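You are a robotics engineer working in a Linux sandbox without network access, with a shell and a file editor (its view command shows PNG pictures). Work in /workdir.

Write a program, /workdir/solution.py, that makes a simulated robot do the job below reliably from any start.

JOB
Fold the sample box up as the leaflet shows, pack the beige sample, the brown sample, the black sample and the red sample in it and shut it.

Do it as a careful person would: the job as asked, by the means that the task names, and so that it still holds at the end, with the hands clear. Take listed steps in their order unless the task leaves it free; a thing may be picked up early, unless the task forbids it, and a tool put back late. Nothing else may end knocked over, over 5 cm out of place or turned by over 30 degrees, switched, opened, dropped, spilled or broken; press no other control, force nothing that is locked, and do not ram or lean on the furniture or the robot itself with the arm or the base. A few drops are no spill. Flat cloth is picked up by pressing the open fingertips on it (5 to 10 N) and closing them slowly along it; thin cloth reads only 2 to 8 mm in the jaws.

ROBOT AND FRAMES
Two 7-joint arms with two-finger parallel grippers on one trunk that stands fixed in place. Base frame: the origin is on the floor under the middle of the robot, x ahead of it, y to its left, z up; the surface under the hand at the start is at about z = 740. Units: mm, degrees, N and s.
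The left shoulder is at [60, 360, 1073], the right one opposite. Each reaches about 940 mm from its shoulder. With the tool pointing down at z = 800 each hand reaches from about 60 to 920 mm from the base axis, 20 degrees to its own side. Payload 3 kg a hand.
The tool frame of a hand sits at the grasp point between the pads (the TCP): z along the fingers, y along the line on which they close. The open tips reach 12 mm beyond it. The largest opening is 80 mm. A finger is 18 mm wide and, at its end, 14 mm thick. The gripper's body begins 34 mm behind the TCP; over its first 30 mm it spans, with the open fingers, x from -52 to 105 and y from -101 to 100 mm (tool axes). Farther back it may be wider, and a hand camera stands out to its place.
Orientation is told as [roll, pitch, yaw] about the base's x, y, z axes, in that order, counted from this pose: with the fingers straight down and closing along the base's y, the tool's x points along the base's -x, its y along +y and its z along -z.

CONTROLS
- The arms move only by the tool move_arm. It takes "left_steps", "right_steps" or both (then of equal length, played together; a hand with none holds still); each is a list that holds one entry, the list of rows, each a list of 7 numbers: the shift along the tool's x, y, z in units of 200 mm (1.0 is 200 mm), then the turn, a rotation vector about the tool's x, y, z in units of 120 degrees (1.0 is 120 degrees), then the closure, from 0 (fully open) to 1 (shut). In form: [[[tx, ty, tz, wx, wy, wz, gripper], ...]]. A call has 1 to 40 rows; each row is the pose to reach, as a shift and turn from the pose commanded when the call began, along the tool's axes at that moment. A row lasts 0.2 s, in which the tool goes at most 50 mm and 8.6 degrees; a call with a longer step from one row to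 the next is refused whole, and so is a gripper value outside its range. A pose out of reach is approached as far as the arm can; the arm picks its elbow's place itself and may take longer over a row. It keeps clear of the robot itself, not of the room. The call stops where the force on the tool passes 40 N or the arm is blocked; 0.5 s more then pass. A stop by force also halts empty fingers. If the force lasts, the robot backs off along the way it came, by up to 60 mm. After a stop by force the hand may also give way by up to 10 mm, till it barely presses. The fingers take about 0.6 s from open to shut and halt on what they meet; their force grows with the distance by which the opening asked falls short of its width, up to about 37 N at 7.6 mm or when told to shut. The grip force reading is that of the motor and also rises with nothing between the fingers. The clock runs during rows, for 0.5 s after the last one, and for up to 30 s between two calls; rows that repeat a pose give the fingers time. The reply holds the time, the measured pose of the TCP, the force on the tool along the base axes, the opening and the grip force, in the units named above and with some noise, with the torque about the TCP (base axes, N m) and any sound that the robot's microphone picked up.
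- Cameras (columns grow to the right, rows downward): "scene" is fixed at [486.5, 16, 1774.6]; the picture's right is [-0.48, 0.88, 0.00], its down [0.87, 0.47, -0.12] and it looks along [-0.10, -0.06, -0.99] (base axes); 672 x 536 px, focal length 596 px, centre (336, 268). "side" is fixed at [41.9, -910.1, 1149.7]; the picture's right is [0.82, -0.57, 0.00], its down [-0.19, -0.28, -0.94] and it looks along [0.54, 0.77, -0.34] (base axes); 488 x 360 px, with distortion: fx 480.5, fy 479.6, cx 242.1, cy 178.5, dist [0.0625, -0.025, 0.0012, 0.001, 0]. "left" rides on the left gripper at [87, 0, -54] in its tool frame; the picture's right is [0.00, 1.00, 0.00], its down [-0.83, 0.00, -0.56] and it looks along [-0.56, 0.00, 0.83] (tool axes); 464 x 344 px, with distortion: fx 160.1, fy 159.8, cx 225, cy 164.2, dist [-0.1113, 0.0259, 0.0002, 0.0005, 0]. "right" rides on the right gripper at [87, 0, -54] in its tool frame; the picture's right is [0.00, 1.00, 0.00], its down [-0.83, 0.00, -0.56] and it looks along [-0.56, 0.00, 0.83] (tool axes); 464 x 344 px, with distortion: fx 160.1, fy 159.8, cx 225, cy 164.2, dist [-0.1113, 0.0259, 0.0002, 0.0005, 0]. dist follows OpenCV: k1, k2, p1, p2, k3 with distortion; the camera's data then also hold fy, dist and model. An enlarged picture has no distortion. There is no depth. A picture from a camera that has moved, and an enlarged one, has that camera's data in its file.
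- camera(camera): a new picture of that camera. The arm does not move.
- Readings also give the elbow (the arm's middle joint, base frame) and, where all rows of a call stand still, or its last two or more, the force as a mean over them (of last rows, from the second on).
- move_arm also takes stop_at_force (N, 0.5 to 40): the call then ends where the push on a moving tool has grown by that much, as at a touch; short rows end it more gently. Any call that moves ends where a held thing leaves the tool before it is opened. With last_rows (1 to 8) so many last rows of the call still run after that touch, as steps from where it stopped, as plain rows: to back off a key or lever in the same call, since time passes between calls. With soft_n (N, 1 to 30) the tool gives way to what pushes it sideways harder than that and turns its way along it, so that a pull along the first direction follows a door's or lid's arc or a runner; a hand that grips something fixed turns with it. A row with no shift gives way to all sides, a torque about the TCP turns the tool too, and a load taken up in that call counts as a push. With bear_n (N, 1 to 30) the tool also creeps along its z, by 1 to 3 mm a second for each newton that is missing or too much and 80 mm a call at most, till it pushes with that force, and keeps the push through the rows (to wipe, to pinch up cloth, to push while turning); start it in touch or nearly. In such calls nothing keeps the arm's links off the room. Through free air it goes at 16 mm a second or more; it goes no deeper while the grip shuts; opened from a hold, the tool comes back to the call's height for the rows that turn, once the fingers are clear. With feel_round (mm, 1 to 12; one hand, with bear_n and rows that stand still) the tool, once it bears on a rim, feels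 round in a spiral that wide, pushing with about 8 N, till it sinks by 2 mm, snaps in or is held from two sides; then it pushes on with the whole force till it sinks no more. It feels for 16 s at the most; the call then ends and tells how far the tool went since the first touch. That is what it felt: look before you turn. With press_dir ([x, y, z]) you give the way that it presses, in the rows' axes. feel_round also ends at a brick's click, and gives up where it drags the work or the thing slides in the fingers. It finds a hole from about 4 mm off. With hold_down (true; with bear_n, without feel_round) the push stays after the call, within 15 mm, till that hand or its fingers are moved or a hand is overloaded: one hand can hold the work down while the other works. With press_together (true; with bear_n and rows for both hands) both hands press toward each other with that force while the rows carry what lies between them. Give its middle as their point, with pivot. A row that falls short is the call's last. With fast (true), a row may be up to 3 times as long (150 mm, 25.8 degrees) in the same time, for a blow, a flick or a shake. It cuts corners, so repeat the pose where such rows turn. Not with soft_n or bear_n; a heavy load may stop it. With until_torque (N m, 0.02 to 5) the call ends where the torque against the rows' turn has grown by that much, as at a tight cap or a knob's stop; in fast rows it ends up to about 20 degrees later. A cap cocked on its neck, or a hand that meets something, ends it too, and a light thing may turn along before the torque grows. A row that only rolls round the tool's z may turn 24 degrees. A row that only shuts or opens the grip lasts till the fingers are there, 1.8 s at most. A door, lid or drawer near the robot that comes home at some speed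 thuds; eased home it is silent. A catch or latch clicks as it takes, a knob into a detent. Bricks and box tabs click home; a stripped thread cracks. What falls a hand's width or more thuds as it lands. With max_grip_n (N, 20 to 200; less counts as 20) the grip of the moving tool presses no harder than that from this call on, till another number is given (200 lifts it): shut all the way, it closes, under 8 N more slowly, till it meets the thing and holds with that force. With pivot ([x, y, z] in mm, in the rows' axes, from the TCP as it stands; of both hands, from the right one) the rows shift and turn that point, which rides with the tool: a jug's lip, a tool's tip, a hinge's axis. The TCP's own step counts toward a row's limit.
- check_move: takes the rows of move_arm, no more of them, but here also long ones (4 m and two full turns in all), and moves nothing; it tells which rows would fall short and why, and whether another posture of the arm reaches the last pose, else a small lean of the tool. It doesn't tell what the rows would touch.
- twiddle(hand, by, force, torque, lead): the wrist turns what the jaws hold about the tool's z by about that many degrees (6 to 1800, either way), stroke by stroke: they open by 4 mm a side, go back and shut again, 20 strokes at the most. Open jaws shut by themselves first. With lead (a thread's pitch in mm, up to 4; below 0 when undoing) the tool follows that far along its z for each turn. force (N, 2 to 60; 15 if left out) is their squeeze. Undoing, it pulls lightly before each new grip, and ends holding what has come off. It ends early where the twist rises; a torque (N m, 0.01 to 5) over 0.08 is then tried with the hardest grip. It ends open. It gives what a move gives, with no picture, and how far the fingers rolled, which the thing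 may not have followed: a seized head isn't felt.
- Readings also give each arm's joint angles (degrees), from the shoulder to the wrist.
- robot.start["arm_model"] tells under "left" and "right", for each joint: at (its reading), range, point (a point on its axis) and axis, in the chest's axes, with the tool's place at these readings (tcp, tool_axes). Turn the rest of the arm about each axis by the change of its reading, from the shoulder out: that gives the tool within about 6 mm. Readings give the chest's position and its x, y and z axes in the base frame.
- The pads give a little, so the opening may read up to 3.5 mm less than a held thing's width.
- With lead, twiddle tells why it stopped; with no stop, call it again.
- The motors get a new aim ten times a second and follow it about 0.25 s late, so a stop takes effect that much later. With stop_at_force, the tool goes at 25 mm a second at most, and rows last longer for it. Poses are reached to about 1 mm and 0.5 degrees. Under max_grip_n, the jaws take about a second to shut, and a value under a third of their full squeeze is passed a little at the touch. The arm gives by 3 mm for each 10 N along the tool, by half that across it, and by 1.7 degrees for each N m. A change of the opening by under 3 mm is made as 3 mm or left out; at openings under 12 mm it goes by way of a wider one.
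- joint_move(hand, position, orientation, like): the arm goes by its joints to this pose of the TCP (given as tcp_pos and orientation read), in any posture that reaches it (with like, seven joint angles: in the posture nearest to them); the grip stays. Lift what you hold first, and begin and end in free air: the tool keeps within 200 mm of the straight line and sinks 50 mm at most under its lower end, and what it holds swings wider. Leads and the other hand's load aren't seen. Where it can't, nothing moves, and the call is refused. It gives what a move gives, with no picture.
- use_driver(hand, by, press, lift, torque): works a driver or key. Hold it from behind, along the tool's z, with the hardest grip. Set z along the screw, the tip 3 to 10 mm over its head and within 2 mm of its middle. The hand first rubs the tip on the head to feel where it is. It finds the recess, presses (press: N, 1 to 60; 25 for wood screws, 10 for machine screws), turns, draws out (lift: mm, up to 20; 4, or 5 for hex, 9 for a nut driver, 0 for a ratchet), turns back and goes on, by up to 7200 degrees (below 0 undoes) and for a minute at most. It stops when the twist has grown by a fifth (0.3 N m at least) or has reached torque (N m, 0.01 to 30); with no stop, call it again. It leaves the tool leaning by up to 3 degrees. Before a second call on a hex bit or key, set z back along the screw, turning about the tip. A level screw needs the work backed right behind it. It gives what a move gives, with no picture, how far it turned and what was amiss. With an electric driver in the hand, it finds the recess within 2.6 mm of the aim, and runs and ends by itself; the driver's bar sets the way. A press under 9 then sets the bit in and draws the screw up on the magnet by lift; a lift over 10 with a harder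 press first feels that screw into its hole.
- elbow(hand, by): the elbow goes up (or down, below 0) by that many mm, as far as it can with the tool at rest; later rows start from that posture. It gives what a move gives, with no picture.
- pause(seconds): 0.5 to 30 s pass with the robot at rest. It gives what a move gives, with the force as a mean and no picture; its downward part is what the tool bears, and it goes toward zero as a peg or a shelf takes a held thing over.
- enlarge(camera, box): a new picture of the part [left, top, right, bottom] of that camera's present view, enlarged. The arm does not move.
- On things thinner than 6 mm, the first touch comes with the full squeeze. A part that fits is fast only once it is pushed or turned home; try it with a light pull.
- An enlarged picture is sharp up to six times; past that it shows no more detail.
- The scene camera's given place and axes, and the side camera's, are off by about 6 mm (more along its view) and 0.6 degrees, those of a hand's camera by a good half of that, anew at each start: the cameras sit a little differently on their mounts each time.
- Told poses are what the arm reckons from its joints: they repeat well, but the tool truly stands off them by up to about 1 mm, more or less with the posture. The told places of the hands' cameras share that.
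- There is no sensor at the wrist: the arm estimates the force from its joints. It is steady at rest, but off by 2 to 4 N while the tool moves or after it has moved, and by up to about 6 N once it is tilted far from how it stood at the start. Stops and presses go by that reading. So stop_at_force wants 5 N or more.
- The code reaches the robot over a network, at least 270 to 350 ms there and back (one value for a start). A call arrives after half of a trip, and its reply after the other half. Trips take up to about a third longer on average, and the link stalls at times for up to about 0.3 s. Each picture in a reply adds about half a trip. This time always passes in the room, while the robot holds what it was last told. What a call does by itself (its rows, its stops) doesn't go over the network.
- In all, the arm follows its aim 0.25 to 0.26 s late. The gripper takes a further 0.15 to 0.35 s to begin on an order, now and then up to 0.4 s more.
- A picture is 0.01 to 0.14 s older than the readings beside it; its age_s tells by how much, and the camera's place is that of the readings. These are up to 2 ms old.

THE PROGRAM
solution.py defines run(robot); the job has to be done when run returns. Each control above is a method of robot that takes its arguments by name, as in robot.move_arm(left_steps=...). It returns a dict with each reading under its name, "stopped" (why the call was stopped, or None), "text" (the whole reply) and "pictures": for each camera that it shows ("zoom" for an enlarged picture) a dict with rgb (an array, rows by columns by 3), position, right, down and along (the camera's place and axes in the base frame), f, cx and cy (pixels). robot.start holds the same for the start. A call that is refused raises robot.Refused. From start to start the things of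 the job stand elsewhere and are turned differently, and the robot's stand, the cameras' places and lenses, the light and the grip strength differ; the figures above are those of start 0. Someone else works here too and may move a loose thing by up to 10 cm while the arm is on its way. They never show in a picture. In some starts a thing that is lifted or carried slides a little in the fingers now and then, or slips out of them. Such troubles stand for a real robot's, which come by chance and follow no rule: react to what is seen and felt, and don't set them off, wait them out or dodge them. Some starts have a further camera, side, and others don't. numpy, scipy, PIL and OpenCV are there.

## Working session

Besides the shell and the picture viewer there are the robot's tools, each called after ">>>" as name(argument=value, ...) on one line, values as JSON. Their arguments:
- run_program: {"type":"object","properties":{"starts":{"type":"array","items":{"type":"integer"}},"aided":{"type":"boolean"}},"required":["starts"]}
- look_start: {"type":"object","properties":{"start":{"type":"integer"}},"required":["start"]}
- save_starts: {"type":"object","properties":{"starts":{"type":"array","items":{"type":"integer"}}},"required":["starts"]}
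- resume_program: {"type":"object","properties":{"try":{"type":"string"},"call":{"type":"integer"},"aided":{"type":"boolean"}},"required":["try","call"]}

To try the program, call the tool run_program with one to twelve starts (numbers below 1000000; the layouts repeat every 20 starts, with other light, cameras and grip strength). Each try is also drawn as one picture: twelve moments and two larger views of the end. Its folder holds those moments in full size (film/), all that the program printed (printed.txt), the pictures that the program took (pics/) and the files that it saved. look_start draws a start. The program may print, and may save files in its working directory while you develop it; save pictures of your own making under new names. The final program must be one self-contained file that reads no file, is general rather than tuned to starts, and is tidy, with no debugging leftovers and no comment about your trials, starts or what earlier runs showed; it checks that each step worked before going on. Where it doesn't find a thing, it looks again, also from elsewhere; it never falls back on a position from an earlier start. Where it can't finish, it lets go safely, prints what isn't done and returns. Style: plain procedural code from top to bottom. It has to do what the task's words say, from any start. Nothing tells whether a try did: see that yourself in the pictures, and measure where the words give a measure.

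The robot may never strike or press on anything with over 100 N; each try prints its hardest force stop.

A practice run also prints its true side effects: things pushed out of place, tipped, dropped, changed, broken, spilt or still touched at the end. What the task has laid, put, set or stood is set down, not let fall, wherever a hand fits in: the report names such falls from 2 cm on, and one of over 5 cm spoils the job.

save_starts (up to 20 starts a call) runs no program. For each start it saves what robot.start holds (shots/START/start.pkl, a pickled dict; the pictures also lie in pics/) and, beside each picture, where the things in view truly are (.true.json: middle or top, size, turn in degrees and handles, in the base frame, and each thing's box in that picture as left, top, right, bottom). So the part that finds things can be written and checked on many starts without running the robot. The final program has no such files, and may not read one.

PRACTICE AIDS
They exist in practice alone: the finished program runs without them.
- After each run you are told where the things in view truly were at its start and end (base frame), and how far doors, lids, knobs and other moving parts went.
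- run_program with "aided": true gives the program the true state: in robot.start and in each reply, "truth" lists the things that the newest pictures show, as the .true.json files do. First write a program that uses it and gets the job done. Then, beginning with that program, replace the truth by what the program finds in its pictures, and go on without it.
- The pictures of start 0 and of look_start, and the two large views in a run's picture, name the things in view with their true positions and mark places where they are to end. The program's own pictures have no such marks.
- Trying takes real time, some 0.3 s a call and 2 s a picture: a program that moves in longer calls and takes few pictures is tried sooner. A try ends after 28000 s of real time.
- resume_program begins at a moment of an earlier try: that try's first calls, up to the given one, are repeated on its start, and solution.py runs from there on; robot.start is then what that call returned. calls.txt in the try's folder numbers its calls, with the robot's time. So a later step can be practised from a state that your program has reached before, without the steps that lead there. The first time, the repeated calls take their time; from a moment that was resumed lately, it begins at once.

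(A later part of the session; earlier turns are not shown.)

>>> run_program(starts=[1,2,5,8,9,10,11,15], aided=true)

```text
start 1: the program ran to its end; ended at 942 s after 448 calls; force stops 5, the hardest at 43 N; side effects: none; picture: runs/056_start1/film.png
truly, at the start (base frame, mm): sample box middle [358.0, -285.0, 741.0], turned -177.0 degrees; sample middle [443.0, -17.0, 749.0], turned -157.0 degrees; sample box inside top [359.0, -286.0, 743.0], turned -177.0 degrees; sample middle [361.0, 87.0, 749.0], turned -63.0 degrees; sample middle [345.0, 220.0, 749.0], turned 116.0 degrees; sample middle [609.0, 140.0, 749.0], turned 37.0 degrees; sample box left back ear middle [473.0, -384.0, 741.0], turned to 0.0 degrees (shut 90.0, open 0.0); sample box left side middle [469.0, -280.0, 741.0], turned to 0.0 degrees (shut 90.0, open 0.0); sample box left lid wing middle [468.0, -488.0, 741.0], turned to 0.0 degrees (shut 90.0, open 0.0); leaflet middle [734.0, -181.0, 873.0], turned -90.0 degrees; sample box back wall middle [363.0, -390.0, 741.0], turned to -0.0 degrees (shut 90.0, open 0.0); sample box left front ear middle [463.0, -172.0, 741.0], turned to -0.0 degrees (shut 90.0, open 0.0); sample box lid middle [368.0, -490.0, 741.0], turned to 0.0 degrees (shut 90.0, open 0.0); sample box front wall middle [353.0, -180.0, 741.0], turned to -0.0 degrees (shut 90.0, open 0.0); sample box wall top middle [352.0, -153.0, 741.0], turned to -0.0 degrees (shut 90.0, open 0.0); sample box lid flap middle [373.0, -585.0, 741.0], turned to 0.0 degrees (shut 90.0, open 0.0)
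truly, at the end (base frame, mm): sample box middle [404.0, -14.0, 741.0], turned 179.0 degrees; sample middle [349.0, -11.0, 752.0], turned -90.0 degrees; sample box inside top [404.0, -16.0, 743.0], turned 179.0 degrees; sample middle [413.0, -13.0, 752.0], turned -93.0 degrees; sample middle [458.0, -14.0, 752.0], turned 88.0 degrees; sample middle [401.0, -69.0, 752.0], turned -4.0 degrees; sample box wall top middle [406.0, 64.0, 789.0], turned to 80.9 degrees (shut 90.0, open 0.0); sample box left front ear middle [463.0, 63.0, 765.0], turned to 89.6 degrees (shut 90.0, open 0.0); sample box front wall middle [406.0, 68.0, 765.0], turned to 89.5 degrees (shut 90.0, open 0.0); sample box lid flap middle [405.0, 56.0, 771.0], turned to 87.4 degrees (shut 90.0, open 0.0); sample box inner wall middle [406.0, 61.0, 766.0], turned to 98.1 degrees (shut 90.0, open 0.0); sample box right front ear middle [349.0, 66.0, 764.0], turned to 89.6 degrees (shut 90.0, open 0.0); sample box lid middle [404.0, -21.0, 789.0], turned to 92.2 degrees (shut 90.0, open 0.0); sample box left lid wing middle [486.0, -20.0, 771.0], turned to 89.5 degrees (shut 90.0, open 0.0); sample box left side middle [490.0, -16.0, 765.0], turned to 89.8 degrees (shut 90.0, open 0.0); leaflet middle [735.0, -206.0, 873.0], turned -90.0 degrees
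truly, parts that move: sample box left back ear turns from 90 (shut) to 0 (open) degrees: 0 at the start, -60 to 159.3 on the way, 89.4 at the end; sample box left side turns from 90 (shut) to 0 (open) degrees: 0 at the start, 0 to 155.1 on the way, 89.8 at the end; sample box left lid wing turns from 90 (shut) to 0 (open) degrees: 0 at the start, 0 to 152 on the way, 89.5 at the end; sample box back wall turns from 90 (shut) to 0 (open) degrees: -0 at the start, -0.2 to 90.6 on the way, 87.2 at the end; sample box left front ear turns from 90 (shut) to 0 (open) degrees: -0 at the start, -60.1 to 158.2 on the way, 89.6 at the end; sample box lid turns from 90 (shut) to 0 (open) degrees: 0 at the start, -0.8 to 92.6 on the way, 92.2 at the end; sample box front wall turns from 90 (shut) to 0 (open) degrees: -0 at the start, -0 to 90.5 on the way, 89.5 at the end; sample box wall top turns from 90 (shut) to 0 (open) degrees: -0 at the start, -0.4 to 97.4 on the way, 80.9 at the end
fold a front ear in: stopped in row 3 (left hand): the force on the tool passed its limit at 40 N (the readings are from after the stop); the commanded pose is now the measured one
fold a front ear in: stopped in row 3 (left hand): the force on the tool passed its limit at 40 N (the readings are from after the stop); the commanded pose is now the measured one
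pack the black sample: the box was not seen clearly
The box is folded, packed and shut.

start 2: the program ran to its end; ended at 1047 s after 505 calls; force stops 3, the hardest at 45 N; side effects: none; picture: runs/056_start2/film.png
truly, at the start (base frame, mm): sample box middle [542.0, -235.0, 741.0], turned 179.0 degrees; sample middle [728.0, 211.0, 749.0], turned 142.0 degrees; sample box inside top [542.0, -236.0, 743.0], turned 179.0 degrees; sample middle [499.0, 140.0, 749.0], turned -111.0 degrees; sample middle [535.0, 24.0, 749.0], turned 73.0 degrees; sample middle [801.0, 21.0, 749.0], turned -41.0 degrees; sample box back wall middle [540.0, -340.0, 741.0], turned to -0.0 degrees (shut 90.0, open 0.0); sample box left side middle [652.0, -237.0, 741.0], turned to 0.0 degrees (shut 90.0, open 0.0); sample box left back ear middle [650.0, -341.0, 741.0], turned to 0.0 degrees (shut 90.0, open 0.0); sample box front wall middle [544.0, -129.0, 741.0], turned to -0.0 degrees (shut 90.0, open 0.0); sample box lid middle [538.0, -440.0, 741.0], turned to 0.0 degrees (shut 90.0, open 0.0); sample box right side middle [432.0, -233.0, 741.0], turned to -0.0 degrees (shut 90.0, open 0.0); sample box left lid wing middle [638.0, -445.0, 741.0], turned to 0.0 degrees (shut 90.0, open 0.0); sample box right back ear middle [430.0, -337.0, 741.0], turned to 0.0 degrees (shut 90.0, open 0.0); sample box left front ear middle [654.0, -129.0, 741.0], turned to -0.0 degrees (shut 90.0, open 0.0); sample box wall top middle [545.0, -102.0, 741.0], turned to -0.0 degrees (shut 90.0, open 0.0)
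truly, at the end (base frame, mm): sample box middle [567.0, -6.0, 741.0], turned 178.0 degrees; sample middle [510.0, -5.0, 752.0], turned -92.0 degrees; sample box inside top [567.0, -7.0, 743.0], turned 178.0 degrees; sample middle [563.0, -4.0, 752.0], turned -91.0 degrees; sample middle [617.0, -4.0, 752.0], turned 87.0 degrees; sample middle [570.0, -61.0, 752.0], turned 1.0 degrees; sample box wall top middle [569.0, 73.0, 789.0], turned to 86.9 degrees (shut 90.0, open 0.0); sample box front wall middle [569.0, 76.0, 765.0], turned to 89.4 degrees (shut 90.0, open 0.0); sample box lid flap middle [569.0, 65.0, 772.0], turned to 87.7 degrees (shut 90.0, open 0.0); sample box inner wall middle [569.0, 69.0, 766.0], turned to 92.2 degrees (shut 90.0, open 0.0); sample box right front ear middle [512.0, 75.0, 765.0], turned to 89.6 degrees (shut 90.0, open 0.0); sample box left front ear middle [627.0, 71.0, 765.0], turned to 89.6 degrees (shut 90.0, open 0.0); sample box lid middle [566.0, -13.0, 790.0], turned to 91.7 degrees (shut 90.0, open 0.0); sample box right lid wing middle [485.0, -7.0, 772.0], turned to 89.8 degrees (shut 90.0, open 0.0); sample box right side middle [481.0, -3.0, 765.0], turned to 91.0 degrees (shut 90.0, open 0.0); sample box left lid wing middle [649.0, -12.0, 772.0], turned to 88.2 degrees (shut 90.0, open 0.0)
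truly, parts that move: sample box back wall turns from 90 (shut) to 0 (open) degrees: -0 at the start, -0.2 to 90.6 on the way, 87.2 at the end; sample box left side turns from 90 (shut) to 0 (open) degrees: 0 at the start, 0 to 147.7 on the way, 89.4 at the end; sample box left back ear turns from 90 (shut) to 0 (open) degrees: 0 at the start, -31.9 to 154.4 on the way, 89.4 at the end; sample box front wall turns from 90 (shut) to 0 (open) degrees: -0 at the start, -0 to 91.1 on the way, 89.4 at the end; sample box lid turns from 90 (shut) to 0 (open) degrees: 0 at the start, -1 to 92 on the way, 91.7 at the end; sample box right side turns from 90 (shut) to 0 (open) degrees: -0 at the start, -0 to 152.3 on the way, 91 at the end; sample box left lid wing turns from 90 (shut) to 0 (open) degrees: 0 at the start, 0 to 149.8 on the way, 88.2 at the end; sample box right back ear turns from 90 (shut) to 0 (open) degrees: 0 at the start, -50.4 to 154.7 on the way, 89.4 at the end
fold a front ear in: stopped in row 3 (left hand): the force on the tool passed its limit at 40 N (the readings are from after the stop); the commanded pose is now the measured one
pack the black sample: the box was not seen clearly
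pack the red sample: the sample finds no room in the box
pack the red sample: the sample finds no room in the box
shut the lid: stopped in row 6 (right hand): the force on the tool passed its limit at 45 N (the readings are from after the stop); the commanded pose is now the measured one
The box is folded, packed and shut.

start 5: the program ran to its end; ended at 466 s after 233 calls; force stops 6, the hardest at 83 N; side effects: none; picture: runs/056_start5/film.png
truly, at the start (base frame, mm): sample box middle [388.0, -197.0, 741.0], turned 174.0 degrees; sample middle [542.0, 206.0, 749.0], turned 38.0 degrees; sample box inside top [388.0, -199.0, 743.0], turned 174.0 degrees; sample middle [336.0, 262.0, 749.0], turned 175.0 degrees; sample middle [448.0, 137.0, 749.0], turned 74.0 degrees; sample middle [356.0, 118.0, 749.0], turned -160.0 degrees; leaflet middle [706.0, -84.0, 873.0], turned -83.0 degrees; sample box left side middle [498.0, -209.0, 741.0], turned to 0.0 degrees (shut 90.0, open 0.0); sample box left back ear middle [486.0, -313.0, 741.0], turned to 0.0 degrees (shut 90.0, open 0.0); sample box left front ear middle [509.0, -102.0, 741.0], turned to -0.0 degrees (shut 90.0, open 0.0); sample box left lid wing middle [465.0, -415.0, 741.0], turned to 0.0 degrees (shut 90.0, open 0.0); sample box back wall middle [377.0, -302.0, 741.0], turned to -0.0 degrees (shut 90.0, open 0.0); sample box front wall middle [400.0, -93.0, 741.0], turned to -0.0 degrees (shut 90.0, open 0.0); sample box wall top middle [403.0, -66.0, 741.0], turned to -0.0 degrees (shut 90.0, open 0.0); sample box inner wall middle [405.0, -40.0, 741.0], turned to 0.0 degrees (shut 90.0, open 0.0); sample box lid middle [366.0, -401.0, 741.0], turned to 0.0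 degrees (shut 90.0, open 0.0)
truly, at the end (base frame, mm): sample box middle [362.0, -8.0, 741.0], turned -180.0 degrees; sample middle [600.0, 251.0, 749.0], turned 40.0 degrees; sample box inside top [362.0, -10.0, 743.0], turned -180.0 degrees; sample middle [449.0, 300.0, 749.0], turned 175.0 degrees; sample middle [549.0, 350.0, 749.0], turned 74.0 degrees; sample middle [658.0, 354.0, 749.0], turned -160.0 degrees; sample box lid flap middle [365.0, -309.0, 742.0], turned to 0.4 degrees (shut 90.0, open 0.0); sample box inner wall middle [361.0, 150.0, 742.0], turned to 0.3 degrees (shut 90.0, open 0.0); sample box wall top middle [361.0, 124.0, 742.0], turned to -0.3 degrees (shut 90.0, open 0.0); sample box left front ear middle [424.0, 73.0, 770.0], turned to 83.8 degrees (shut 90.0, open 0.0); sample box left lid wing middle [464.0, -216.0, 742.0], turned to 0.8 degrees (shut 90.0, open 0.0); sample box front wall middle [361.0, 97.0, 742.0], turned to 0.2 degrees (shut 90.0, open 0.0); sample box lid middle [364.0, -214.0, 741.0], turned to 0.0 degrees (shut 90.0, open 0.0); sample box right front ear middle [259.0, 95.0, 762.0], turned to -24.9 degrees (shut 90.0, open 0.0); sample box left side middle [453.0, -8.0, 765.0], turned to 78.8 degrees (shut 90.0, open 0.0); sample box right lid wing middle [264.0, -218.0, 742.0], turned to 0.7 degrees (shut 90.0, open 0.0)
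truly, parts that move: sample box left side turns from 90 (shut) to 0 (open) degrees: 0 at the start, 0 to 153.9 on the way, 78.8 at the end; sample box left back ear turns from 90 (shut) to 0 (open) degrees: 0 at the start, -56.4 to 156.4 on the way, 84.3 at the end; sample box left front ear turns from 90 (shut) to 0 (open) degrees: -0 at the start, -54.4 to 155.1 on the way, 83.8 at the end; sample box left lid wing turns from 90 (shut) to 0 (open) degrees: 0 at the start, 0 to 1 on the way, 0.8 at the end; sample box back wall turns from 90 (shut) to 0 (open) degrees: -0 at the start, -0.1 to 0.2 on the way, -0 at the end; sample box front wall turns from 90 (shut) to 0 (open) degrees: -0 at the start, -0 to 0.4 on the way, 0.2 at the end; sample box wall top turns from 90 (shut) to 0 (open) degrees: -0 at the start, -0.5 to -0 on the way, -0.3 at the end; sample box inner wall turns from 90 (shut) to 0 (open) degrees: 0 at the start, 0 to 0.6 on the way, 0.3 at the end
fold a front ear in: stopped in row 3 (left hand): the force on the tool passed its limit at 40 N (the readings are from after the stop); the commanded pose is now the measured one
fold a front ear in: stopped in row 3 (left hand): the force on the tool passed its limit at 76 N (the readings are from after the stop); the commanded pose is now the measured one
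fold a front ear in: stopped in row 3 (left hand): the force on the tool passed its limit at 47 N (the readings are from after the stop); the commanded pose is now the measured one
fold a front ear in: stopped in row 3 (left hand): the force on the tool passed its limit at 83 N (the readings are from after the stop); the commanded pose is now the measured one
Stopped: could not fold a front ear in.  Not done: folding the ears, locking the front wall, folding the wings and the flap, raising the back wall, packing the samples, shutting the lid.

start 8: the program ran to its end; ended at 347 s after 178 calls; force stops 5, the hardest at 40 N; side effects: none; picture: runs/056_start8/film.png
truly, at the start (base frame, mm): sample box middle [550.0, -262.0, 741.0], turned -162.0 degrees; sample middle [358.0, 60.0, 749.0], turned -27.0 degrees; sample box inside top [551.0, -264.0, 743.0], turned -162.0 degrees; sample middle [400.0, 184.0, 749.0], turned 35.0 degrees; sample middle [514.0, 247.0, 749.0], turned 149.0 degrees; sample middle [602.0, 67.0, 749.0], turned 66.0 degrees; sample box front wall middle [518.0, -162.0, 741.0], turned to -0.0 degrees (shut 90.0, open 0.0); sample box wall top middle [510.0, -136.0, 741.0], turned to -0.0 degrees (shut 90.0, open 0.0); sample box inner wall middle [502.0, -111.0, 741.0], turned to 0.0 degrees (shut 90.0, open 0.0); sample box right front ear middle [413.0, -193.0, 741.0], turned to -0.0 degrees (shut 90.0, open 0.0); sample box left front ear middle [623.0, -127.0, 741.0], turned to -0.0 degrees (shut 90.0, open 0.0); sample box right side middle [445.0, -296.0, 741.0], turned to 0.0 degrees (shut 90.0, open 0.0); sample box left side middle [655.0, -229.0, 741.0], turned to 0.0 degrees (shut 90.0, open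 0.0); sample box back wall middle [582.0, -363.0, 741.0], turned to -0.0 degrees (shut 90.0, open 0.0); leaflet middle [805.0, -201.0, 873.0], turned -85.0 degrees; sample box right back ear middle [478.0, -395.0, 741.0], turned to 0.0 degrees (shut 90.0, open 0.0)
truly, at the end (base frame, mm): sample box middle [460.0, -17.0, 742.0], turned -178.0 degrees; sample middle [736.0, 242.0, 749.0], turned -27.0 degrees; sample box inside top [460.0, -18.0, 743.0], turned -178.0 degrees; sample middle [628.0, 284.0, 749.0], turned 35.0 degrees; sample middle [517.0, 282.0, 749.0], turned 148.0 degrees; sample middle [687.0, 141.0, 749.0], turned 65.0 degrees; sample box lid flap middle [470.0, -317.0, 742.0], turned to 0.4 degrees (shut 90.0, open 0.0); sample box inner wall middle [455.0, 142.0, 742.0], turned to 0.3 degrees (shut 90.0, open 0.0); sample box wall top middle [456.0, 115.0, 742.0], turned to -0.3 degrees (shut 90.0, open 0.0); sample box front wall middle [457.0, 88.0, 742.0], turned to 0.0 degrees (shut 90.0, open 0.0); sample box left front ear middle [556.0, 91.0, 765.0], turned to -26.9 degrees (shut 90.0, open 0.0); sample box lid middle [467.0, -222.0, 741.0], turned to 0.0 degrees (shut 90.0, open 0.0); sample box right front ear middle [351.0, 83.0, 762.0], turned to -32.4 degrees (shut 90.0, open 0.0); sample box right lid wing middle [367.0, -228.0, 742.0], turned to 0.9 degrees (shut 90.0, open 0.0); sample box left lid wing middle [567.0, -222.0, 742.0], turned to 1.2 degrees (shut 90.0, open 0.0); sample box left side middle [546.0, -14.0, 765.0], turned to 90.5 degrees (shut 90.0, open 0.0)
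truly, parts that move: sample box front wall turns from 90 (shut) to 0 (open) degrees: -0 at the start, -0 to 0.3 on the way, 0 at the end; sample box wall top turns from 90 (shut) to 0 (open) degrees: -0 at the start, -0.6 to -0 on the way, -0.3 at the end; sample box inner wall turns from 90 (shut) to 0 (open) degrees: 0 at the start, 0 to 0.6 on the way, 0.3 at the end; sample box right front ear turns from 90 (shut) to 0 (open) degrees: -0 at the start, -62.2 to 0.2 on the way, -32.4 at the end; sample box left front ear turns from 90 (shut) to 0 (open) degrees: -0 at the start, -52.6 to 0.3 on the way, -26.9 at the end; sample box right side turns from 90 (shut) to 0 (open) degrees: 0 at the start, 0 to 155.7 on the way, 81.5 at the end; sample box left side turns from 90 (shut) to 0 (open) degrees: 0 at the start, 0 to 153.4 on the way, 90.5 at the end; sample box back wall turns from 90 (shut) to 0 (open) degrees: -0 at the start, -0.1 to 0.2 on the way, 0 at the end
fold a back ear in: stopped in row 3 (right hand): the force on the tool passed its limit at 40 N (the readings are from after the stop); the commanded pose is now the measured one
fold a back ear in: stopped in row 3 (left hand): the force on the tool passed its limit at 40 N (the readings are from after the stop); the commanded pose is now the measured one
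fold a back ear in: stopped in row 3 (right hand): the force on the tool passed its limit at 40 N (the readings are from after the stop); the commanded pose is now the measured one
Stopped: could not fold a back ear in.  Not done: folding the ears, locking the front wall, folding the wings and the flap, raising the back wall, packing the samples, shutting the lid.

start 9: the program ran to its end; ended at 1066 s after 495 calls; force stops 7, the hardest at 56 N; side effects: none; picture: runs/056_start9/film.png
truly, at the start (base frame, mm): sample box middle [447.0, -175.0, 741.0], turned 151.0 degrees; sample middle [339.0, 335.0, 749.0], turned 143.0 degrees; sample box inside top [446.0, -176.0, 743.0], turned 151.0 degrees; sample middle [494.0, 144.0, 749.0], turned 112.0 degrees; sample middle [498.0, 252.0, 749.0], turned -22.0 degrees; sample middle [353.0, 159.0, 749.0], turned 95.0 degrees; sample box left front ear middle [595.0, -134.0, 741.0], turned to -0.0 degrees (shut 90.0, open 0.0); sample box left side middle [543.0, -228.0, 741.0], turned to 0.0 degrees (shut 90.0, open 0.0); leaflet middle [791.0, -28.0, 873.0], turned -100.0 degrees; sample box front wall middle [498.0, -82.0, 741.0], turned to -0.0 degrees (shut 90.0, open 0.0); sample box wall top middle [511.0, -59.0, 741.0], turned to -0.0 degrees (shut 90.0, open 0.0); sample box inner wall middle [523.0, -36.0, 741.0], turned to 0.0 degrees (shut 90.0, open 0.0); sample box left back ear middle [492.0, -319.0, 741.0], turned to 0.0 degrees (shut 90.0, open 0.0); sample box back wall middle [396.0, -267.0, 741.0], turned to -0.0 degrees (shut 90.0, open 0.0); sample box right front ear middle [402.0, -27.0, 741.0], turned to -0.0 degrees (shut 90.0, open 0.0); sample box right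 side middle [350.0, -121.0, 741.0], turned to 0.0 degrees (shut 90.0, open 0.0)
truly, at the end (base frame, mm): sample box middle [455.0, 1.0, 741.0], turned 176.0 degrees; sample middle [397.0, 5.0, 752.0], turned -94.0 degrees; sample box inside top [455.0, -1.0, 743.0], turned 176.0 degrees; sample middle [450.0, 2.0, 752.0], turned 86.0 degrees; sample middle [509.0, -1.0, 752.0], turned 85.0 degrees; sample middle [451.0, -54.0, 752.0], turned -1.0 degrees; sample box wall top middle [461.0, 79.0, 789.0], turned to 84.0 degrees (shut 90.0, open 0.0); sample box front wall middle [461.0, 83.0, 765.0], turned to 89.4 degrees (shut 90.0, open 0.0); sample box lid flap middle [460.0, 71.0, 771.0], turned to 87.3 degrees (shut 90.0, open 0.0); sample box inner wall middle [461.0, 76.0, 766.0], turned to 95.1 degrees (shut 90.0, open 0.0); sample box right front ear middle [404.0, 84.0, 765.0], turned to 89.6 degrees (shut 90.0, open 0.0); sample box left front ear middle [518.0, 75.0, 765.0], turned to 89.6 degrees (shut 90.0, open 0.0); sample box lid middle [454.0, -6.0, 789.0], turned to 92.2 degrees (shut 90.0, open 0.0); sample box right lid wing middle [373.0, 4.0, 771.0], turned to 88.9 degrees (shut 90.0, open 0.0); sample box right side middle [369.0, 8.0, 765.0], turned to 89.9 degrees (shut 90.0, open 0.0); sample box left lid wing middle [536.0, -9.0, 771.0], turned to 89.7 degrees (shut 90.0, open 0.0)
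truly, parts that move: sample box left front ear turns from 90 (shut) to 0 (open) degrees: -0 at the start, -50.5 to 155.1 on the way, 89.6 at the end; sample box left side turns from 90 (shut) to 0 (open) degrees: 0 at the start, 0 to 152.4 on the way, 89.5 at the end; sample box front wall turns from 90 (shut) to 0 (open) degrees: -0 at the start, -0 to 90.6 on the way, 89.4 at the end; sample box wall top turns from 90 (shut) to 0 (open) degrees: -0 at the start, -0.6 to 97.8 on the way, 84 at the end; sample box inner wall turns from 90 (shut) to 0 (open) degrees: 0 at the start, 0 to 109.8 on the way, 95.1 at the end; sample box left back ear turns from 90 (shut) to 0 (open) degrees: 0 at the start, -50.5 to 154.5 on the way, 89.4 at the end; sample box back wall turns from 90 (shut) to 0 (open) degrees: -0 at the start, -0.2 to 90.6 on the way, 87.2 at the end; sample box right front ear turns from 90 (shut) to 0 (open) degrees: -0 at the start, -61.2 to 158.2 on the way, 89.6 at the end
fold a back ear in: stopped in row 3 (right hand): the force on the tool passed its limit at 40 N (the readings are from after the stop); the commanded pose is now the measured one
fold a front ear in: stopped in row 3 (left hand): the force on the tool passed its limit at 56 N (the readings are from after the stop); the commanded pose is now the measured one
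fold a front ear in: stopped in row 3 (left hand): the force on the tool passed its limit at 40 N (the readings are from after the stop); the commanded pose is now the measured one
shut the lid: the lid is not down
shut the lid: the lid is not down
The box is folded, packed and shut.

start 10: the program ran to its end; ended at 423 s after 227 calls; force stops 8, the hardest at 57 N; side effects: none; picture: runs/056_start10/film.png
truly, at the start (base frame, mm): sample box middle [433.0, -218.0, 741.0], turned 162.0 degrees; sample middle [584.0, 112.0, 749.0], turned -11.0 degrees; sample box inside top [432.0, -220.0, 743.0], turned 162.0 degrees; sample middle [447.0, 320.0, 749.0], turned -104.0 degrees; sample middle [462.0, 149.0, 749.0], turned -7.0 degrees; sample middle [339.0, 40.0, 749.0], turned -68.0 degrees; sample box left side middle [538.0, -252.0, 741.0], turned to 0.0 degrees (shut 90.0, open 0.0); sample box front wall middle [465.0, -118.0, 741.0], turned to -0.0 degrees (shut 90.0, open 0.0); sample box left front ear middle [570.0, -149.0, 741.0], turned to -0.0 degrees (shut 90.0, open 0.0); sample box wall top middle [473.0, -92.0, 741.0], turned to -0.0 degrees (shut 90.0, open 0.0); sample box back wall middle [400.0, -318.0, 741.0], turned to -0.0 degrees (shut 90.0, open 0.0); sample box left back ear middle [505.0, -351.0, 741.0], turned to 0.0 degrees (shut 90.0, open 0.0); sample box inner wall middle [481.0, -67.0, 741.0], turned to 0.0 degrees (shut 90.0, open 0.0); sample box right side middle [328.0, -184.0, 741.0], turned to 0.0 degrees (shut 90.0, open 0.0); sample box right front ear middle [361.0, -82.0, 741.0], turned to -0.0 degrees (shut 90.0, open 0.0); sample box right back ear middle [296.0, -284.0, 741.0],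 turned to 0.0 degrees (shut 90.0, open 0.0)
truly, at the end (base frame, mm): sample box middle [465.0, -25.0, 742.0], turned 178.0 degrees; sample middle [701.0, 150.0, 749.0], turned -10.0 degrees; sample box inside top [465.0, -27.0, 743.0], turned 178.0 degrees; sample middle [447.0, 320.0, 749.0], turned -104.0 degrees; sample middle [560.0, 280.0, 749.0], turned -7.0 degrees; sample middle [671.0, 269.0, 749.0], turned -68.0 degrees; sample box lid flap middle [456.0, -326.0, 742.0], turned to 0.5 degrees (shut 90.0, open 0.0); sample box inner wall middle [469.0, 134.0, 742.0], turned to 0.5 degrees (shut 90.0, open 0.0); sample box wall top middle [468.0, 107.0, 742.0], turned to -0.5 degrees (shut 90.0, open 0.0); sample box front wall middle [468.0, 80.0, 742.0], turned to 0.1 degrees (shut 90.0, open 0.0); sample box lid middle [459.0, -230.0, 741.0], turned to 0.0 degrees (shut 90.0, open 0.0); sample box right front ear middle [364.0, 82.0, 763.0], turned to -26.4 degrees (shut 90.0, open 0.0); sample box left lid wing middle [559.0, -236.0, 742.0], turned to 0.7 degrees (shut 90.0, open 0.0); sample box left front ear middle [530.0, 54.0, 771.0], turned to 84.0 degrees (shut 90.0, open 0.0); sample box right lid wing middle [359.0, -231.0, 742.0], turned to 1.0 degrees (shut 90.0, open 0.0); sample box back wall middle [462.0, -130.0, 742.0], turned to -0.0 degrees (shut 90.0, open 0.0)
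truly, parts that move: sample box left side turns from 90 (shut) to 0 (open) degrees: 0 at the start, 0 to 153.6 on the way, 77 at the end; sample box front wall turns from 90 (shut) to 0 (open) degrees: -0 at the start, -0 to 0.2 on the way, 0.1 at the end; sample box left front ear turns from 90 (shut) to 0 (open) degrees: -0 at the start, -54.9 to 155.4 on the way, 84 at the end; sample box wall top turns from 90 (shut) to 0 (open) degrees: -0 at the start, -0.5 to -0 on the way, -0.5 at the end; sample box back wall turns from 90 (shut) to 0 (open) degrees: -0 at the start, -0.1 to 0.4 on the way, -0 at the end; sample box left back ear turns from 90 (shut) to 0 (open) degrees: 0 at the start, -54.9 to 156.4 on the way, 84.5 at the end; sample box inner wall turns from 90 (shut) to 0 (open) degrees: 0 at the start, 0 to 0.6 on the way, 0.5 at the end; sample box right side turns from 90 (shut) to 0 (open) degrees: 0 at the start, 0 to 156.1 on the way, 80.4 at the end
fold a back ear in: stopped in row 3 (right hand): the force on the tool passed its limit at 40 N (the readings are from after the stop); the commanded pose is now the measured one
fold a back ear in: stopped in row 3 (right hand): the force on the tool passed its limit at 40 N (the readings are from after the stop); the commanded pose is now the measured one
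fold a front ear in: stopped in row 3 (left hand): the force on the tool passed its limit at 57 N (the readings are from after the stop); the commanded pose is now the measured one
fold a front ear in: stopped in row 3 (left hand): the force on the tool passed its limit at 40 N (the readings are from after the stop); the commanded pose is now the measured one
fold a front ear in: stopped in row 3 (left hand): the force on the tool passed its limit at 40 N (the readings are from after the stop); the commanded pose is now the measured one
Stopped: could not fold a front ear in.  Not done: folding the ears, locking the front wall, folding the wings and the flap, raising the back wall, packing the samples, shutting the lid.

start 11: the program ran to its end; ended at 364 s after 184 calls; force stops 4, the hardest at 40 N; side effects: none; picture: runs/056_start11/film.png
truly, at the start (base frame, mm): sample box middle [454.0, -85.0, 741.0], turned -178.0 degrees; sample middle [551.0, 307.0, 749.0], turned 173.0 degrees; sample box inside top [454.0, -87.0, 743.0], turned -178.0 degrees; sample middle [514.0, 168.0, 749.0], turned -95.0 degrees; sample middle [594.0, 212.0, 749.0], turned -107.0 degrees; sample middle [687.0, 142.0, 749.0], turned -83.0 degrees; sample box left back ear middle [567.0, -186.0, 741.0], turned to 0.0 degrees (shut 90.0, open 0.0); sample box left side middle [564.0, -82.0, 741.0], turned to 0.0 degrees (shut 90.0, open 0.0); sample box back wall middle [457.0, -190.0, 741.0], turned to -0.0 degrees (shut 90.0, open 0.0); sample box left lid wing middle [560.0, -290.0, 741.0], turned to 0.0 degrees (shut 90.0, open 0.0); leaflet middle [809.0, -133.0, 873.0], turned -83.0 degrees; sample box lid middle [460.0, -290.0, 741.0],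 turned to 0.0 degrees (shut 90.0, open 0.0); sample box left front ear middle [560.0, 26.0, 741.0], turned to -0.0 degrees (shut 90.0, open 0.0); sample box front wall middle [450.0, 20.0, 741.0], turned to -0.0 degrees (shut 90.0, open 0.0); sample box right back ear middle [347.0, -193.0, 741.0], turned to 0.0 degrees (shut 90.0, open 0.0); sample box right side middle [343.0, -88.0, 741.0], turned to 0.0 degrees (shut 90.0, open 0.0)
truly, at the end (base frame, mm): sample box middle [463.0, -29.0, 741.0], turned -179.0 degrees; sample middle [551.0, 307.0, 749.0], turned 173.0 degrees; sample box inside top [463.0, -30.0, 743.0], turned -179.0 degrees; sample middle [449.0, 350.0, 749.0], turned -95.0 degrees; sample middle [669.0, 270.0, 749.0], turned -107.0 degrees; sample middle [770.0, 211.0, 749.0], turned -83.0 degrees; sample box lid flap middle [468.0, -329.0, 742.0], turned to 0.2 degrees (shut 90.0, open 0.0); sample box inner wall middle [460.0, 130.0, 742.0], turned to 0.3 degrees (shut 90.0, open 0.0); sample box wall top middle [461.0, 104.0, 742.0], turned to -0.4 degrees (shut 90.0, open 0.0); sample box lid middle [467.0, -234.0, 742.0], turned to -0.0 degrees (shut 90.0, open 0.0); sample box front wall middle [461.0, 77.0, 742.0], turned to 0.2 degrees (shut 90.0, open 0.0); sample box left front ear middle [525.0, 54.0, 771.0], turned to 84.5 degrees (shut 90.0, open 0.0); sample box right lid wing middle [367.0, -239.0, 742.0], turned to 0.4 degrees (shut 90.0, open 0.0); sample box left lid wing middle [567.0, -235.0, 742.0], turned to 0.3 degrees (shut 90.0, open 0.0); sample box right front ear middle [357.0, 73.0, 762.0], turned to -29.1 degrees (shut 90.0, open 0.0); sample box back wall middle [465.0, -134.0, 742.0], turned to 0.0 degrees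 (shut 90.0, open 0.0)
truly, parts that move: sample box left back ear turns from 90 (shut) to 0 (open) degrees: 0 at the start, -51.7 to 155 on the way, 83.8 at the end; sample box left side turns from 90 (shut) to 0 (open) degrees: 0 at the start, 0 to 152.7 on the way, 76.8 at the end; sample box back wall turns from 90 (shut) to 0 (open) degrees: -0 at the start, -0 to 0.2 on the way, 0 at the end; sample box left lid wing turns from 90 (shut) to 0 (open) degrees: 0 at the start, 0 to 0.4 on the way, 0.3 at the end; sample box lid turns from 90 (shut) to 0 (open) degrees: 0 at the start, -0.2 to 0 on the way, -0 at the end; sample box left front ear turns from 90 (shut) to 0 (open) degrees: -0 at the start, -51.7 to 155.9 on the way, 84.5 at the end; sample box front wall turns from 90 (shut) to 0 (open) degrees: -0 at the start, -0 to 0.2 on the way, 0.2 at the end; sample box right back ear turns from 90 (shut) to 0 (open) degrees: 0 at the start, -66.9 to 160.5 on the way, 86.6 at the end
fold a front ear in: stopped in row 3 (left hand): the force on the tool passed its limit at 40 N (the readings are from after the stop); the commanded pose is now the measured one
fold a front ear in: stopped in row 3 (left hand): the force on the tool passed its limit at 40 N (the readings are from after the stop); the commanded pose is now the measured one
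fold a front ear in: stopped in row 3 (left hand): the force on the tool passed its limit at 40 N (the readings are from after the stop); the commanded pose is now the measured one
Stopped: could not fold a front ear in.  Not done: folding the ears, locking the front wall, folding the wings and the flap, raising the back wall, packing the samples, shutting the lid.

start 15: the program ran to its end; ended at 963 s after 470 calls; force stops 5, the hardest at 48 N; side effects: none; picture: runs/056_start15/film.png
truly, at the start (base frame, mm): sample box middle [568.0, -189.0, 741.0], turned 154.0 degrees; sample middle [656.0, 59.0, 749.0], turned 128.0 degrees; sample box inside top [567.0, -191.0, 743.0], turned 154.0 degrees; sample middle [576.0, 125.0, 749.0], turned 91.0 degrees; sample middle [699.0, 187.0, 749.0], turned -36.0 degrees; sample middle [754.0, 88.0, 749.0], turned -10.0 degrees; sample box back wall middle [522.0, -284.0, 741.0], turned to -0.0 degrees (shut 90.0, open 0.0); sample box lid middle [478.0, -374.0, 741.0], turned to -0.0 degrees (shut 90.0, open 0.0); sample box left back ear middle [621.0, -331.0, 741.0], turned to 0.0 degrees (shut 90.0, open 0.0); sample box left lid wing middle [567.0, -420.0, 741.0], turned to 0.0 degrees (shut 90.0, open 0.0); sample box right back ear middle [423.0, -236.0, 741.0], turned to 0.0 degrees (shut 90.0, open 0.0); sample box right lid wing middle [387.0, -333.0, 741.0], turned to 0.0 degrees (shut 90.0, open 0.0); sample box left side middle [667.0, -237.0, 741.0], turned to 0.0 degrees (shut 90.0, open 0.0); sample box right side middle [468.0, -141.0, 741.0], turned to 0.0 degrees (shut 90.0, open 0.0); sample box lid flap middle [437.0, -460.0, 741.0], turned to 0.0 degrees (shut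 90.0, open 0.0); sample box right front ear middle [515.0, -45.0, 741.0], turned to -0.0 degrees (shut 90.0, open 0.0)
truly, at the end (base frame, mm): sample box middle [608.0, -5.0, 741.0], turned 176.0 degrees; sample middle [560.0, -2.0, 752.0], turned 87.0 degrees; sample box inside top [608.0, -7.0, 743.0], turned 176.0 degrees; sample middle [607.0, -2.0, 752.0], turned 86.0 degrees; sample middle [665.0, -7.0, 752.0], turned 87.0 degrees; sample middle [606.0, -60.0, 752.0], turned -1.0 degrees; sample box wall top middle [614.0, 73.0, 789.0], turned to 87.1 degrees (shut 90.0, open 0.0); sample box right front ear middle [557.0, 77.0, 765.0], turned to 89.6 degrees (shut 90.0, open 0.0); sample box front wall middle [614.0, 77.0, 765.0], turned to 89.4 degrees (shut 90.0, open 0.0); sample box lid flap middle [613.0, 65.0, 771.0], turned to 87.4 degrees (shut 90.0, open 0.0); sample box inner wall middle [613.0, 69.0, 766.0], turned to 92.0 degrees (shut 90.0, open 0.0); sample box left front ear middle [671.0, 69.0, 765.0], turned to 89.6 degrees (shut 90.0, open 0.0); sample box lid middle [608.0, -12.0, 789.0], turned to 92.1 degrees (shut 90.0, open 0.0); sample box right lid wing middle [527.0, -4.0, 771.0], turned to 91.9 degrees (shut 90.0, open 0.0); sample box right side middle [522.0, 1.0, 765.0], turned to 91.0 degrees (shut 90.0, open 0.0); sample box left lid wing middle [690.0, -14.0, 771.0], turned to 90.6 degrees (shut 90.0, open 0.0)
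truly, parts that move: sample box back wall turns from 90 (shut) to 0 (open) degrees: -0 at the start, -0.2 to 90.6 on the way, 87.2 at the end; sample box lid turns from 90 (shut) to 0 (open) degrees: -0 at the start, -0.8 to 92.5 on the way, 92.1 at the end; sample box left back ear turns from 90 (shut) to 0 (open) degrees: 0 at the start, -30.7 to 154 on the way, 89.4 at the end; sample box left lid wing turns from 90 (shut) to 0 (open) degrees: 0 at the start, 0 to 153.9 on the way, 90.6 at the end; sample box right back ear turns from 90 (shut) to 0 (open) degrees: 0 at the start, -54.8 to 157.9 on the way, 89.4 at the end; sample box right lid wing turns from 90 (shut) to 0 (open) degrees: 0 at the start, 0 to 156 on the way, 91.9 at the end; sample box left side turns from 90 (shut) to 0 (open) degrees: 0 at the start, 0 to 147.4 on the way, 89.4 at the end; sample box right side turns from 90 (shut) to 0 (open) degrees: 0 at the start, 0 to 153.5 on the way, 91 at the end
move the red sample aside: the sample slipped out of the fingers
fold a front ear in: stopped in row 3 (left hand): the force on the tool passed its limit at 48 N (the readings are from after the stop); the commanded pose is now the measured one
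fold a front ear in: stopped in row 3 (left hand): the force on the tool passed its limit at 40 N (the readings are from after the stop); the commanded pose is now the measured one
pack the black sample: the box was not seen clearly
shut the lid: stopped in row 7 (right hand): the force on the tool passed its limit at 46 N (the readings are from after the stop); the commanded pose is now the measured one
The box is folded, packed and shut.
```

```bash
cd /workdir; for s in 1 2 5 8 9 10 11 15; do echo "$s: $(grep -E 'crease:(1006|1007|1009)' runs/056_start$s/log.txt | head -6 | sed -E 's/.*R\[([^]]*)\] F\[([^]]*)\].*\|/R \1 F \2/; s/.*rF\[([^]]*)\] \|/rF \1/; s/box.*//; s/eb[FN]=[-0-9]+//' | tr '\n' ';')"; done; for s in 2 9 15; do echo "== $s";  awk '/==== stage 7/{f=1} f' runs/056_start$s/log.txt | grep -v withdraw | head -21 | sed -E 's/ w0.0//g' | cut -c1-170; done
```

```text
1: R 69.2 -54.1 18.9 F 5 -2 22 sF=145 efF=-20  ;rF 1 -1 12 sF=155 efF=-60  ;R 122.8 -54.4 99.9 F 0 0 -1 sF=91 efF=-31  ;R -66.6 -54.8 19.5 F -6 -1 20 sN=145 efN=-20  ;rF -2 0 13 sN=151 efN=-47  ;R -122.6 -55.3 99.2 F 0 -1 0 sN=89 efN=-22  ;
2: R 69.1 -54.4 22.3 F 2 -1 20 sF=143 efF=-17  ;rF 0 -1 16 sF=148 efF=-32  ;R 122.6 -55.3 100.  F -1 0 0 sF=87 efF=-14  ;R -67.2 -54. 20.6 F -5 -3 19 sN=145 efN=-21  ;rF 0 -1 11 sN=152 efN=-50  ;R -122.6 -54.8 100.  F -1 0 -1 sN=90 efN=-24  ;
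5: R 68.5 -54.7 20.2 F 5 -3 22 sF=145 efF=-22  ;rF 2 -1 13 sF=154 efF=-54  ;R 122.5 -55. 99.9 F 1 -1 -1 sF=91 efF=-29  ;R -66.9 -53.9 20.1 F -7 -1 20 sN=145 efN=-22  ;rF -2 0 11 sN=154 efN=-56  ;R -122.3 -55.6 99.7 F -1 -1 -1 sN=91 efN=-28  ;
8: R 68.9 -54.7 20.9 F 4 -2 19 sF=144 efF=-20  ;rF 1 -1 12 sF=153 efF=-53  ;R 122.2 -55.3 99.6 F 0 -1 -1 sF=91 efF=-27  ;R -67.5 -53.4 19.8 F -6 -3 21 sN=146 efN=-23  ;rF 0 0 10 sN=156 efN=-62  ;R -121.9 -54.9 99.5 F 0 0 -1 sN=92 efN=-33  ;
9: R 68.8 -53.9 21.3 F 2 -2 22 sF=144 efF=-19  ;rF -1 -1 15 sF=152 efF=-50  ;R 123.2 -54.4 99.7 F 0 2 0 sF=90 efF=-24  ;R -67.7 -53.9 19.5 F -6 0 20 sN=146 efN=-23  ;rF -1 1 10 sN=155 efN=-61  ;R -122.3 -55.5 99.9 F 0 0 0 sN=92 efN=-32  ;
10: R 69.5 -54. 21.1 F 3 2 23 sF=144 efF=-20  ;rF -1 3 14 sF=154 efF=-55  ;R 123.4 -55.4 99.1 F -2 2 2 sF=90 efF=-26  ;R -67.2 -54.5 19.5 F -4 0 24 sN=146 efN=-24  ;rF 1 3 13 sN=156 efN=-64  ;R -121.8 -55.6 99.4 F -1 3 1 sN=92 efN=-34  ;
11: R 69.4 -54.6 21.2 F 4 0 20 sF=144 efF=-19  ;rF 1 1 13 sF=153 efF=-52  ;R 122.9 -55.5 99.9 F -1 -1 -1 sF=90 efF=-24  ;R -67.3 -53.8 19.6 F -5 -1 23 sN=146 efN=-25  ;rF 0 2 10 sN=157 efN=-67  ;R -122. -54.9 99.3 F 1 2 -2 sN=93 efN=-36  ;
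15: R 69.2 -54.9 22.3 F 2 -4 18 sF=143 efF=-17  ;rF 0 -4 15 sF=147 efF=-31  ;R 122.9 -55. 100.  F 1 -1 1 sF=87 efF=-14  ;R -67. -53.4 20.4 F -7 -3 20 sN=145 efN=-22  ;rF -1 0 12 sN=154 efN=-55  ;R -122. -54.7 99.  F 0 0 0 sN=90 efN=-28  ;
== 2
==== stage 7 call 466
[468] shut_lid:1280 joint 957.0 L[0.4 59.3 189.7] F[-2 -1 1] w73.3 q[-29 47 72 110 -51 64 -28] | box[-5.2 7.3 -0.2] 
[469] shut_lid:1280 958.8 L[0.4 59.7 189.8] F[-1 -2 0] | box[-5.2 7.3 -0.2] 
[470] LOC l [560.7 -25.5 -2.2] err [-1.7 -0.1 0.2] hits 140 0.99
[471] shut_lid:1282 962.0 L[-1.1 82.9 57.1] F[-1 1 1] | box[1.7 0.1 -0.2] 
[472] shut_lid:1283 964.5 L[0.2 82.7 49. ] F[-5 3 15] | box[1.7 -0.1 -0.2] 
[473] stand_back_wall:1270 joint 966.5 R[0.3 -327.2 134.5] F[0 -2 1] w40.0 q[-94 76 79 134 -48 51 -69] | box[1.7 -0.2 -0.2] 
[474] stand_back_wall:1270 968.0 R[0.3 -327.3 133.7] F[0 -2 1] | box[1.7 -0.2 -0.2] 
[475] stand_back_wall:1271 969.9 R[-0.4 -267.2 97. ] F[0 -2 0] | 
[476] stand_back_wall:1272 971.8 R[6.1 -236.6 118.4] F[0 -4 2] | top=87 flap=80 box[5.3 9.5 0.2] | 6 (right hand): passed its limit at 45 N 
PRINT shut the lid: stopped in row 6 (right hand): the force on the tool passed its limit at 45 N (the readings are from after the stop); the commanded pose is now the me
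[481] shut_lid:1280 joint 982.2 L[0.1 60.2 190.1] F[-1 1 0] q[-31 46 73 112 -51 63 -28] | box[4.7 9.1 -0.2] 
[482] LOC l [563.4 -16.4 -1.9] err [-2. -0. 0.5] hits 125 0.87
[483] shut_lid:1282 985.3 L[0.4 82.2 56.1] F[-3 1 2] | box[2. 0. -0.5] 
[484] shut_lid:1283 987.7 L[0.3 82.4 49.3] F[-5 1 14] | box[2. 0. -0.5] 
[485] stand_back_wall:1270 joint 989.3 R[0.2 -326.3 134.6] F[0 -2 2] q[-92 76 79 133 -48 51 -69] | box[2.2 0. -0.5] 
[486] stand_back_wall:1271 992.0 R[0.1 -268.2 97.5] F[0 -2 0] | box[2.2 0. -0.5] 
[487] stand_back_wall:1272 998.6 R[0.4 -124.1 47.6] F[-1 -2 1] | ebF=88 ebN=89 bw=70 lid=4 box[2.6 -0.6 -0.1] 
[488] stand_back_wall:1274 1001.5 R[1.2 -84.9 60.5] F[-1 -10 2] | ebF=90 bw=91 lid=12 box[2.6 0.4 -0.1] 
[489] shut_lid:1285 1004.7 R[0.5 -26.9 79.2] F[0 -1 2] | lid=62 box[2.6 1.4 -0.1] 
[490] shut_lid:1286 1006.6 L[-0.6 113.3 76.2] F[-3 0 1] | box[2.6 1.4 -0.1] 
== 9
==== stage 7 call 415
[417] shut_lid:1280 joint 864.1 L[-0.1 60.3 190. ] F[0 1 1] w73.4 q[-43 43 87 131 -52 60 -16] | box[2.8 3.8 -2.4] 
[418] shut_lid:1280 866.0 L[-0.1 60.2 189.9] F[0 1 1] | box[2.8 3.8 -2.4] 
[419] LOC l [450.1 -22.2 -4.3] err [-0.7 -1.1 -0.2] hits 136 0.96
[420] shut_lid:1282 869.0 L[0.2 82.6 56.7] F[1 2 1] | 
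[421] shut_lid:1283 871.5 L[0.3 82.2 49.9] F[-2 3 18] | 
[422] stand_back_wall:1270 joint 874.1 R[0.4 -326.9 134.6] F[1 1 1] w40.0 q[-116 77 80 155 -56 51 -66] | 
[423] stand_back_wall:1270 875.5 R[0.2 -326.8 134.8] F[1 1 1] | 
[424] stand_back_wall:1271 877.5 R[-0. -266.6 97.6] F[-2 0 2] | 
[425] stand_back_wall:1272 884.1 R[-0.1 -124.9 48.7] F[1 1 1] | ebF=88 ebN=88 bw=69 lid=4 box[0.9 2.2 0.3] 
[426] stand_back_wall:1274 887.0 R[0.2 -83.8 62.1] F[0 -3 2] | ebF=90 ebN=90 bw=91 lid=9 box[0.9 2.2 0.3] 
[427] shut_lid:1285 890.3 R[0. -27.6 81. ] F[0 1 0] | lid=60 box[1.9 1.2 0.3] 
[428] shut_lid:1286 892.3 L[-0.4 112.8 75.7] F[0 0 1] | box[1.9 2.2 0.3] 
[429] shut_lid:1287 893.6 R[0.3 -21.4 76.6] F[-3 1 2] | lid=63 box[1.9 6.2 0.3] 
[430] shut_lid:1288 896.4 L[-0. 68.9 71.4] F[0 2 0] | lid=62 flap=116 box[2.9 7.2 0.3] 
[431] shut_lid:1289 898.7 L[0.5 72. 53.5] F[-2 7 -2] R[1.2 -14.7 67.3] F[-1 -6 11] | lid=74 flap=128 box[2.9 9.2 0.3] 
[432] shut_lid:1290 901.6 L[-0.2 158.1 86.3] F[0 1 1] | lid=77 flap=97 box[3. 9.6 -0. ] 
[433] shut_lid:1291 903.5 R[1.4 -9.4 64.2] F[-2 0 6] | box[3.5 13. 0.3] | 5 (right hand): touch
[434] shut_lid:1293 pause 912.3 lF[0 1 1] rF[1 2 3] | box[3. 12.9 0.1] 
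[435] shut_lid:1294 913.5 R[0.6 -9.6 79.5] F[0 0 3] | bw=89 lid=66 flap=76 box[2.9 13.2 0.3] 
[436] shut_lid:1295 915.4 R[-0.7 -59.1 199.4] F[0 2 1] | lid=46 box[2.9 14.2 0.3] 
== 15
==== stage 7 call 429
[431] shut_lid:1280 joint 869.0 L[0.2 59.3 190.5] F[-1 -1 0] w73.3 q[-25 48 68 103 -49 65 -34] | box[1.5 6.8 0.1] 
[432] shut_lid:1280 871.0 L[0. 59.4 190.3] F[0 0 0] | box[1.5 6.8 0.1] 
[433] LOC l [601.9 -23.1 -3.7] err [-1.1 -1.8 -0.1] hits 117 0.82
[434] shut_lid:1282 874.1 L[-0.6 83.2 56.2] F[-2 0 1] | box[1.1 1.7 0.2] 
[435] shut_lid:1283 876.6 L[0. 82.6 50.5] F[-5 1 15] | box[1.1 1.7 0.2] 
[436] stand_back_wall:1270 joint 878.6 R[-0.4 -327. 134.6] F[1 -1 1] w40.1 q[-89 76 78 128 -47 51 -68] | box[1.3 1.8 -0.1] 
[437] stand_back_wall:1270 880.3 R[-0.6 -327.2 135. ] F[1 -1 1] | box[1.3 1.8 -0.1] 
[438] stand_back_wall:1271 882.1 R[-0.1 -267. 97.5] F[1 0 1] | box[1.1 2.1 -0.3] 
[439] stand_back_wall:1272 884.1 R[5.2 -229.8 120.8] F[1 1 0] w8.0 | box[5.1 10.1 -0.3] | 7 (right hand): passed its limit at 46 N 
PRINT shut the lid: stopped in row 7 (right hand): the force on the tool passed its limit at 46 N (the readings are from after the stop); the commanded pose is now the me
[445] shut_lid:1280 joint 896.2 L[0.6 59.3 190.3] F[-1 -1 1] q[-26 48 69 104 -50 65 -34] | box[5.2 8.3 -0.3] 
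[446] LOC l [605.8 -16.4 -3.9] err [-1.2 -1.5 0.1] hits 119 0.83
[447] shut_lid:1282 899.2 L[-0.3 83.3 56.5] F[-2 0 1] | box[1.2 1.6 -0.2] 
[448] shut_lid:1283 901.6 L[0.4 82. 50.5] F[-6 2 17] | box[1.2 1.6 -0.2] 
[449] stand_back_wall:1270 joint 903.8 R[-0.5 -328.1 134.5] F[1 1 2] w34.0 q[-88 76 78 128 -48 50 -67] | box[1.2 1.5 -0.1] 
[450] stand_back_wall:1270 906.0 R[-0.3 -327.1 134.4] F[2 0 2] | box[1.2 1.5 -0.1] 
[451] stand_back_wall:1271 907.8 R[0.3 -265.8 97.1] F[2 -2 0] | box[1.2 1.5 -0.1] 
[452] stand_back_wall:1272 914.4 R[0. -124.5 48. ] F[2 -2 1] | ebF=88 ebN=89 bw=70 lid=4 
[453] stand_back_wall:1274 917.2 R[0.4 -84.3 62.5] F[2 -4 1] | ebF=90 bw=91 lid=9 
[454] shut_lid:1285 920.5 R[0.5 -27.7 80.3] F[0 -3 2] | lid=60 box[2.2 1.4 -0.1] 
```

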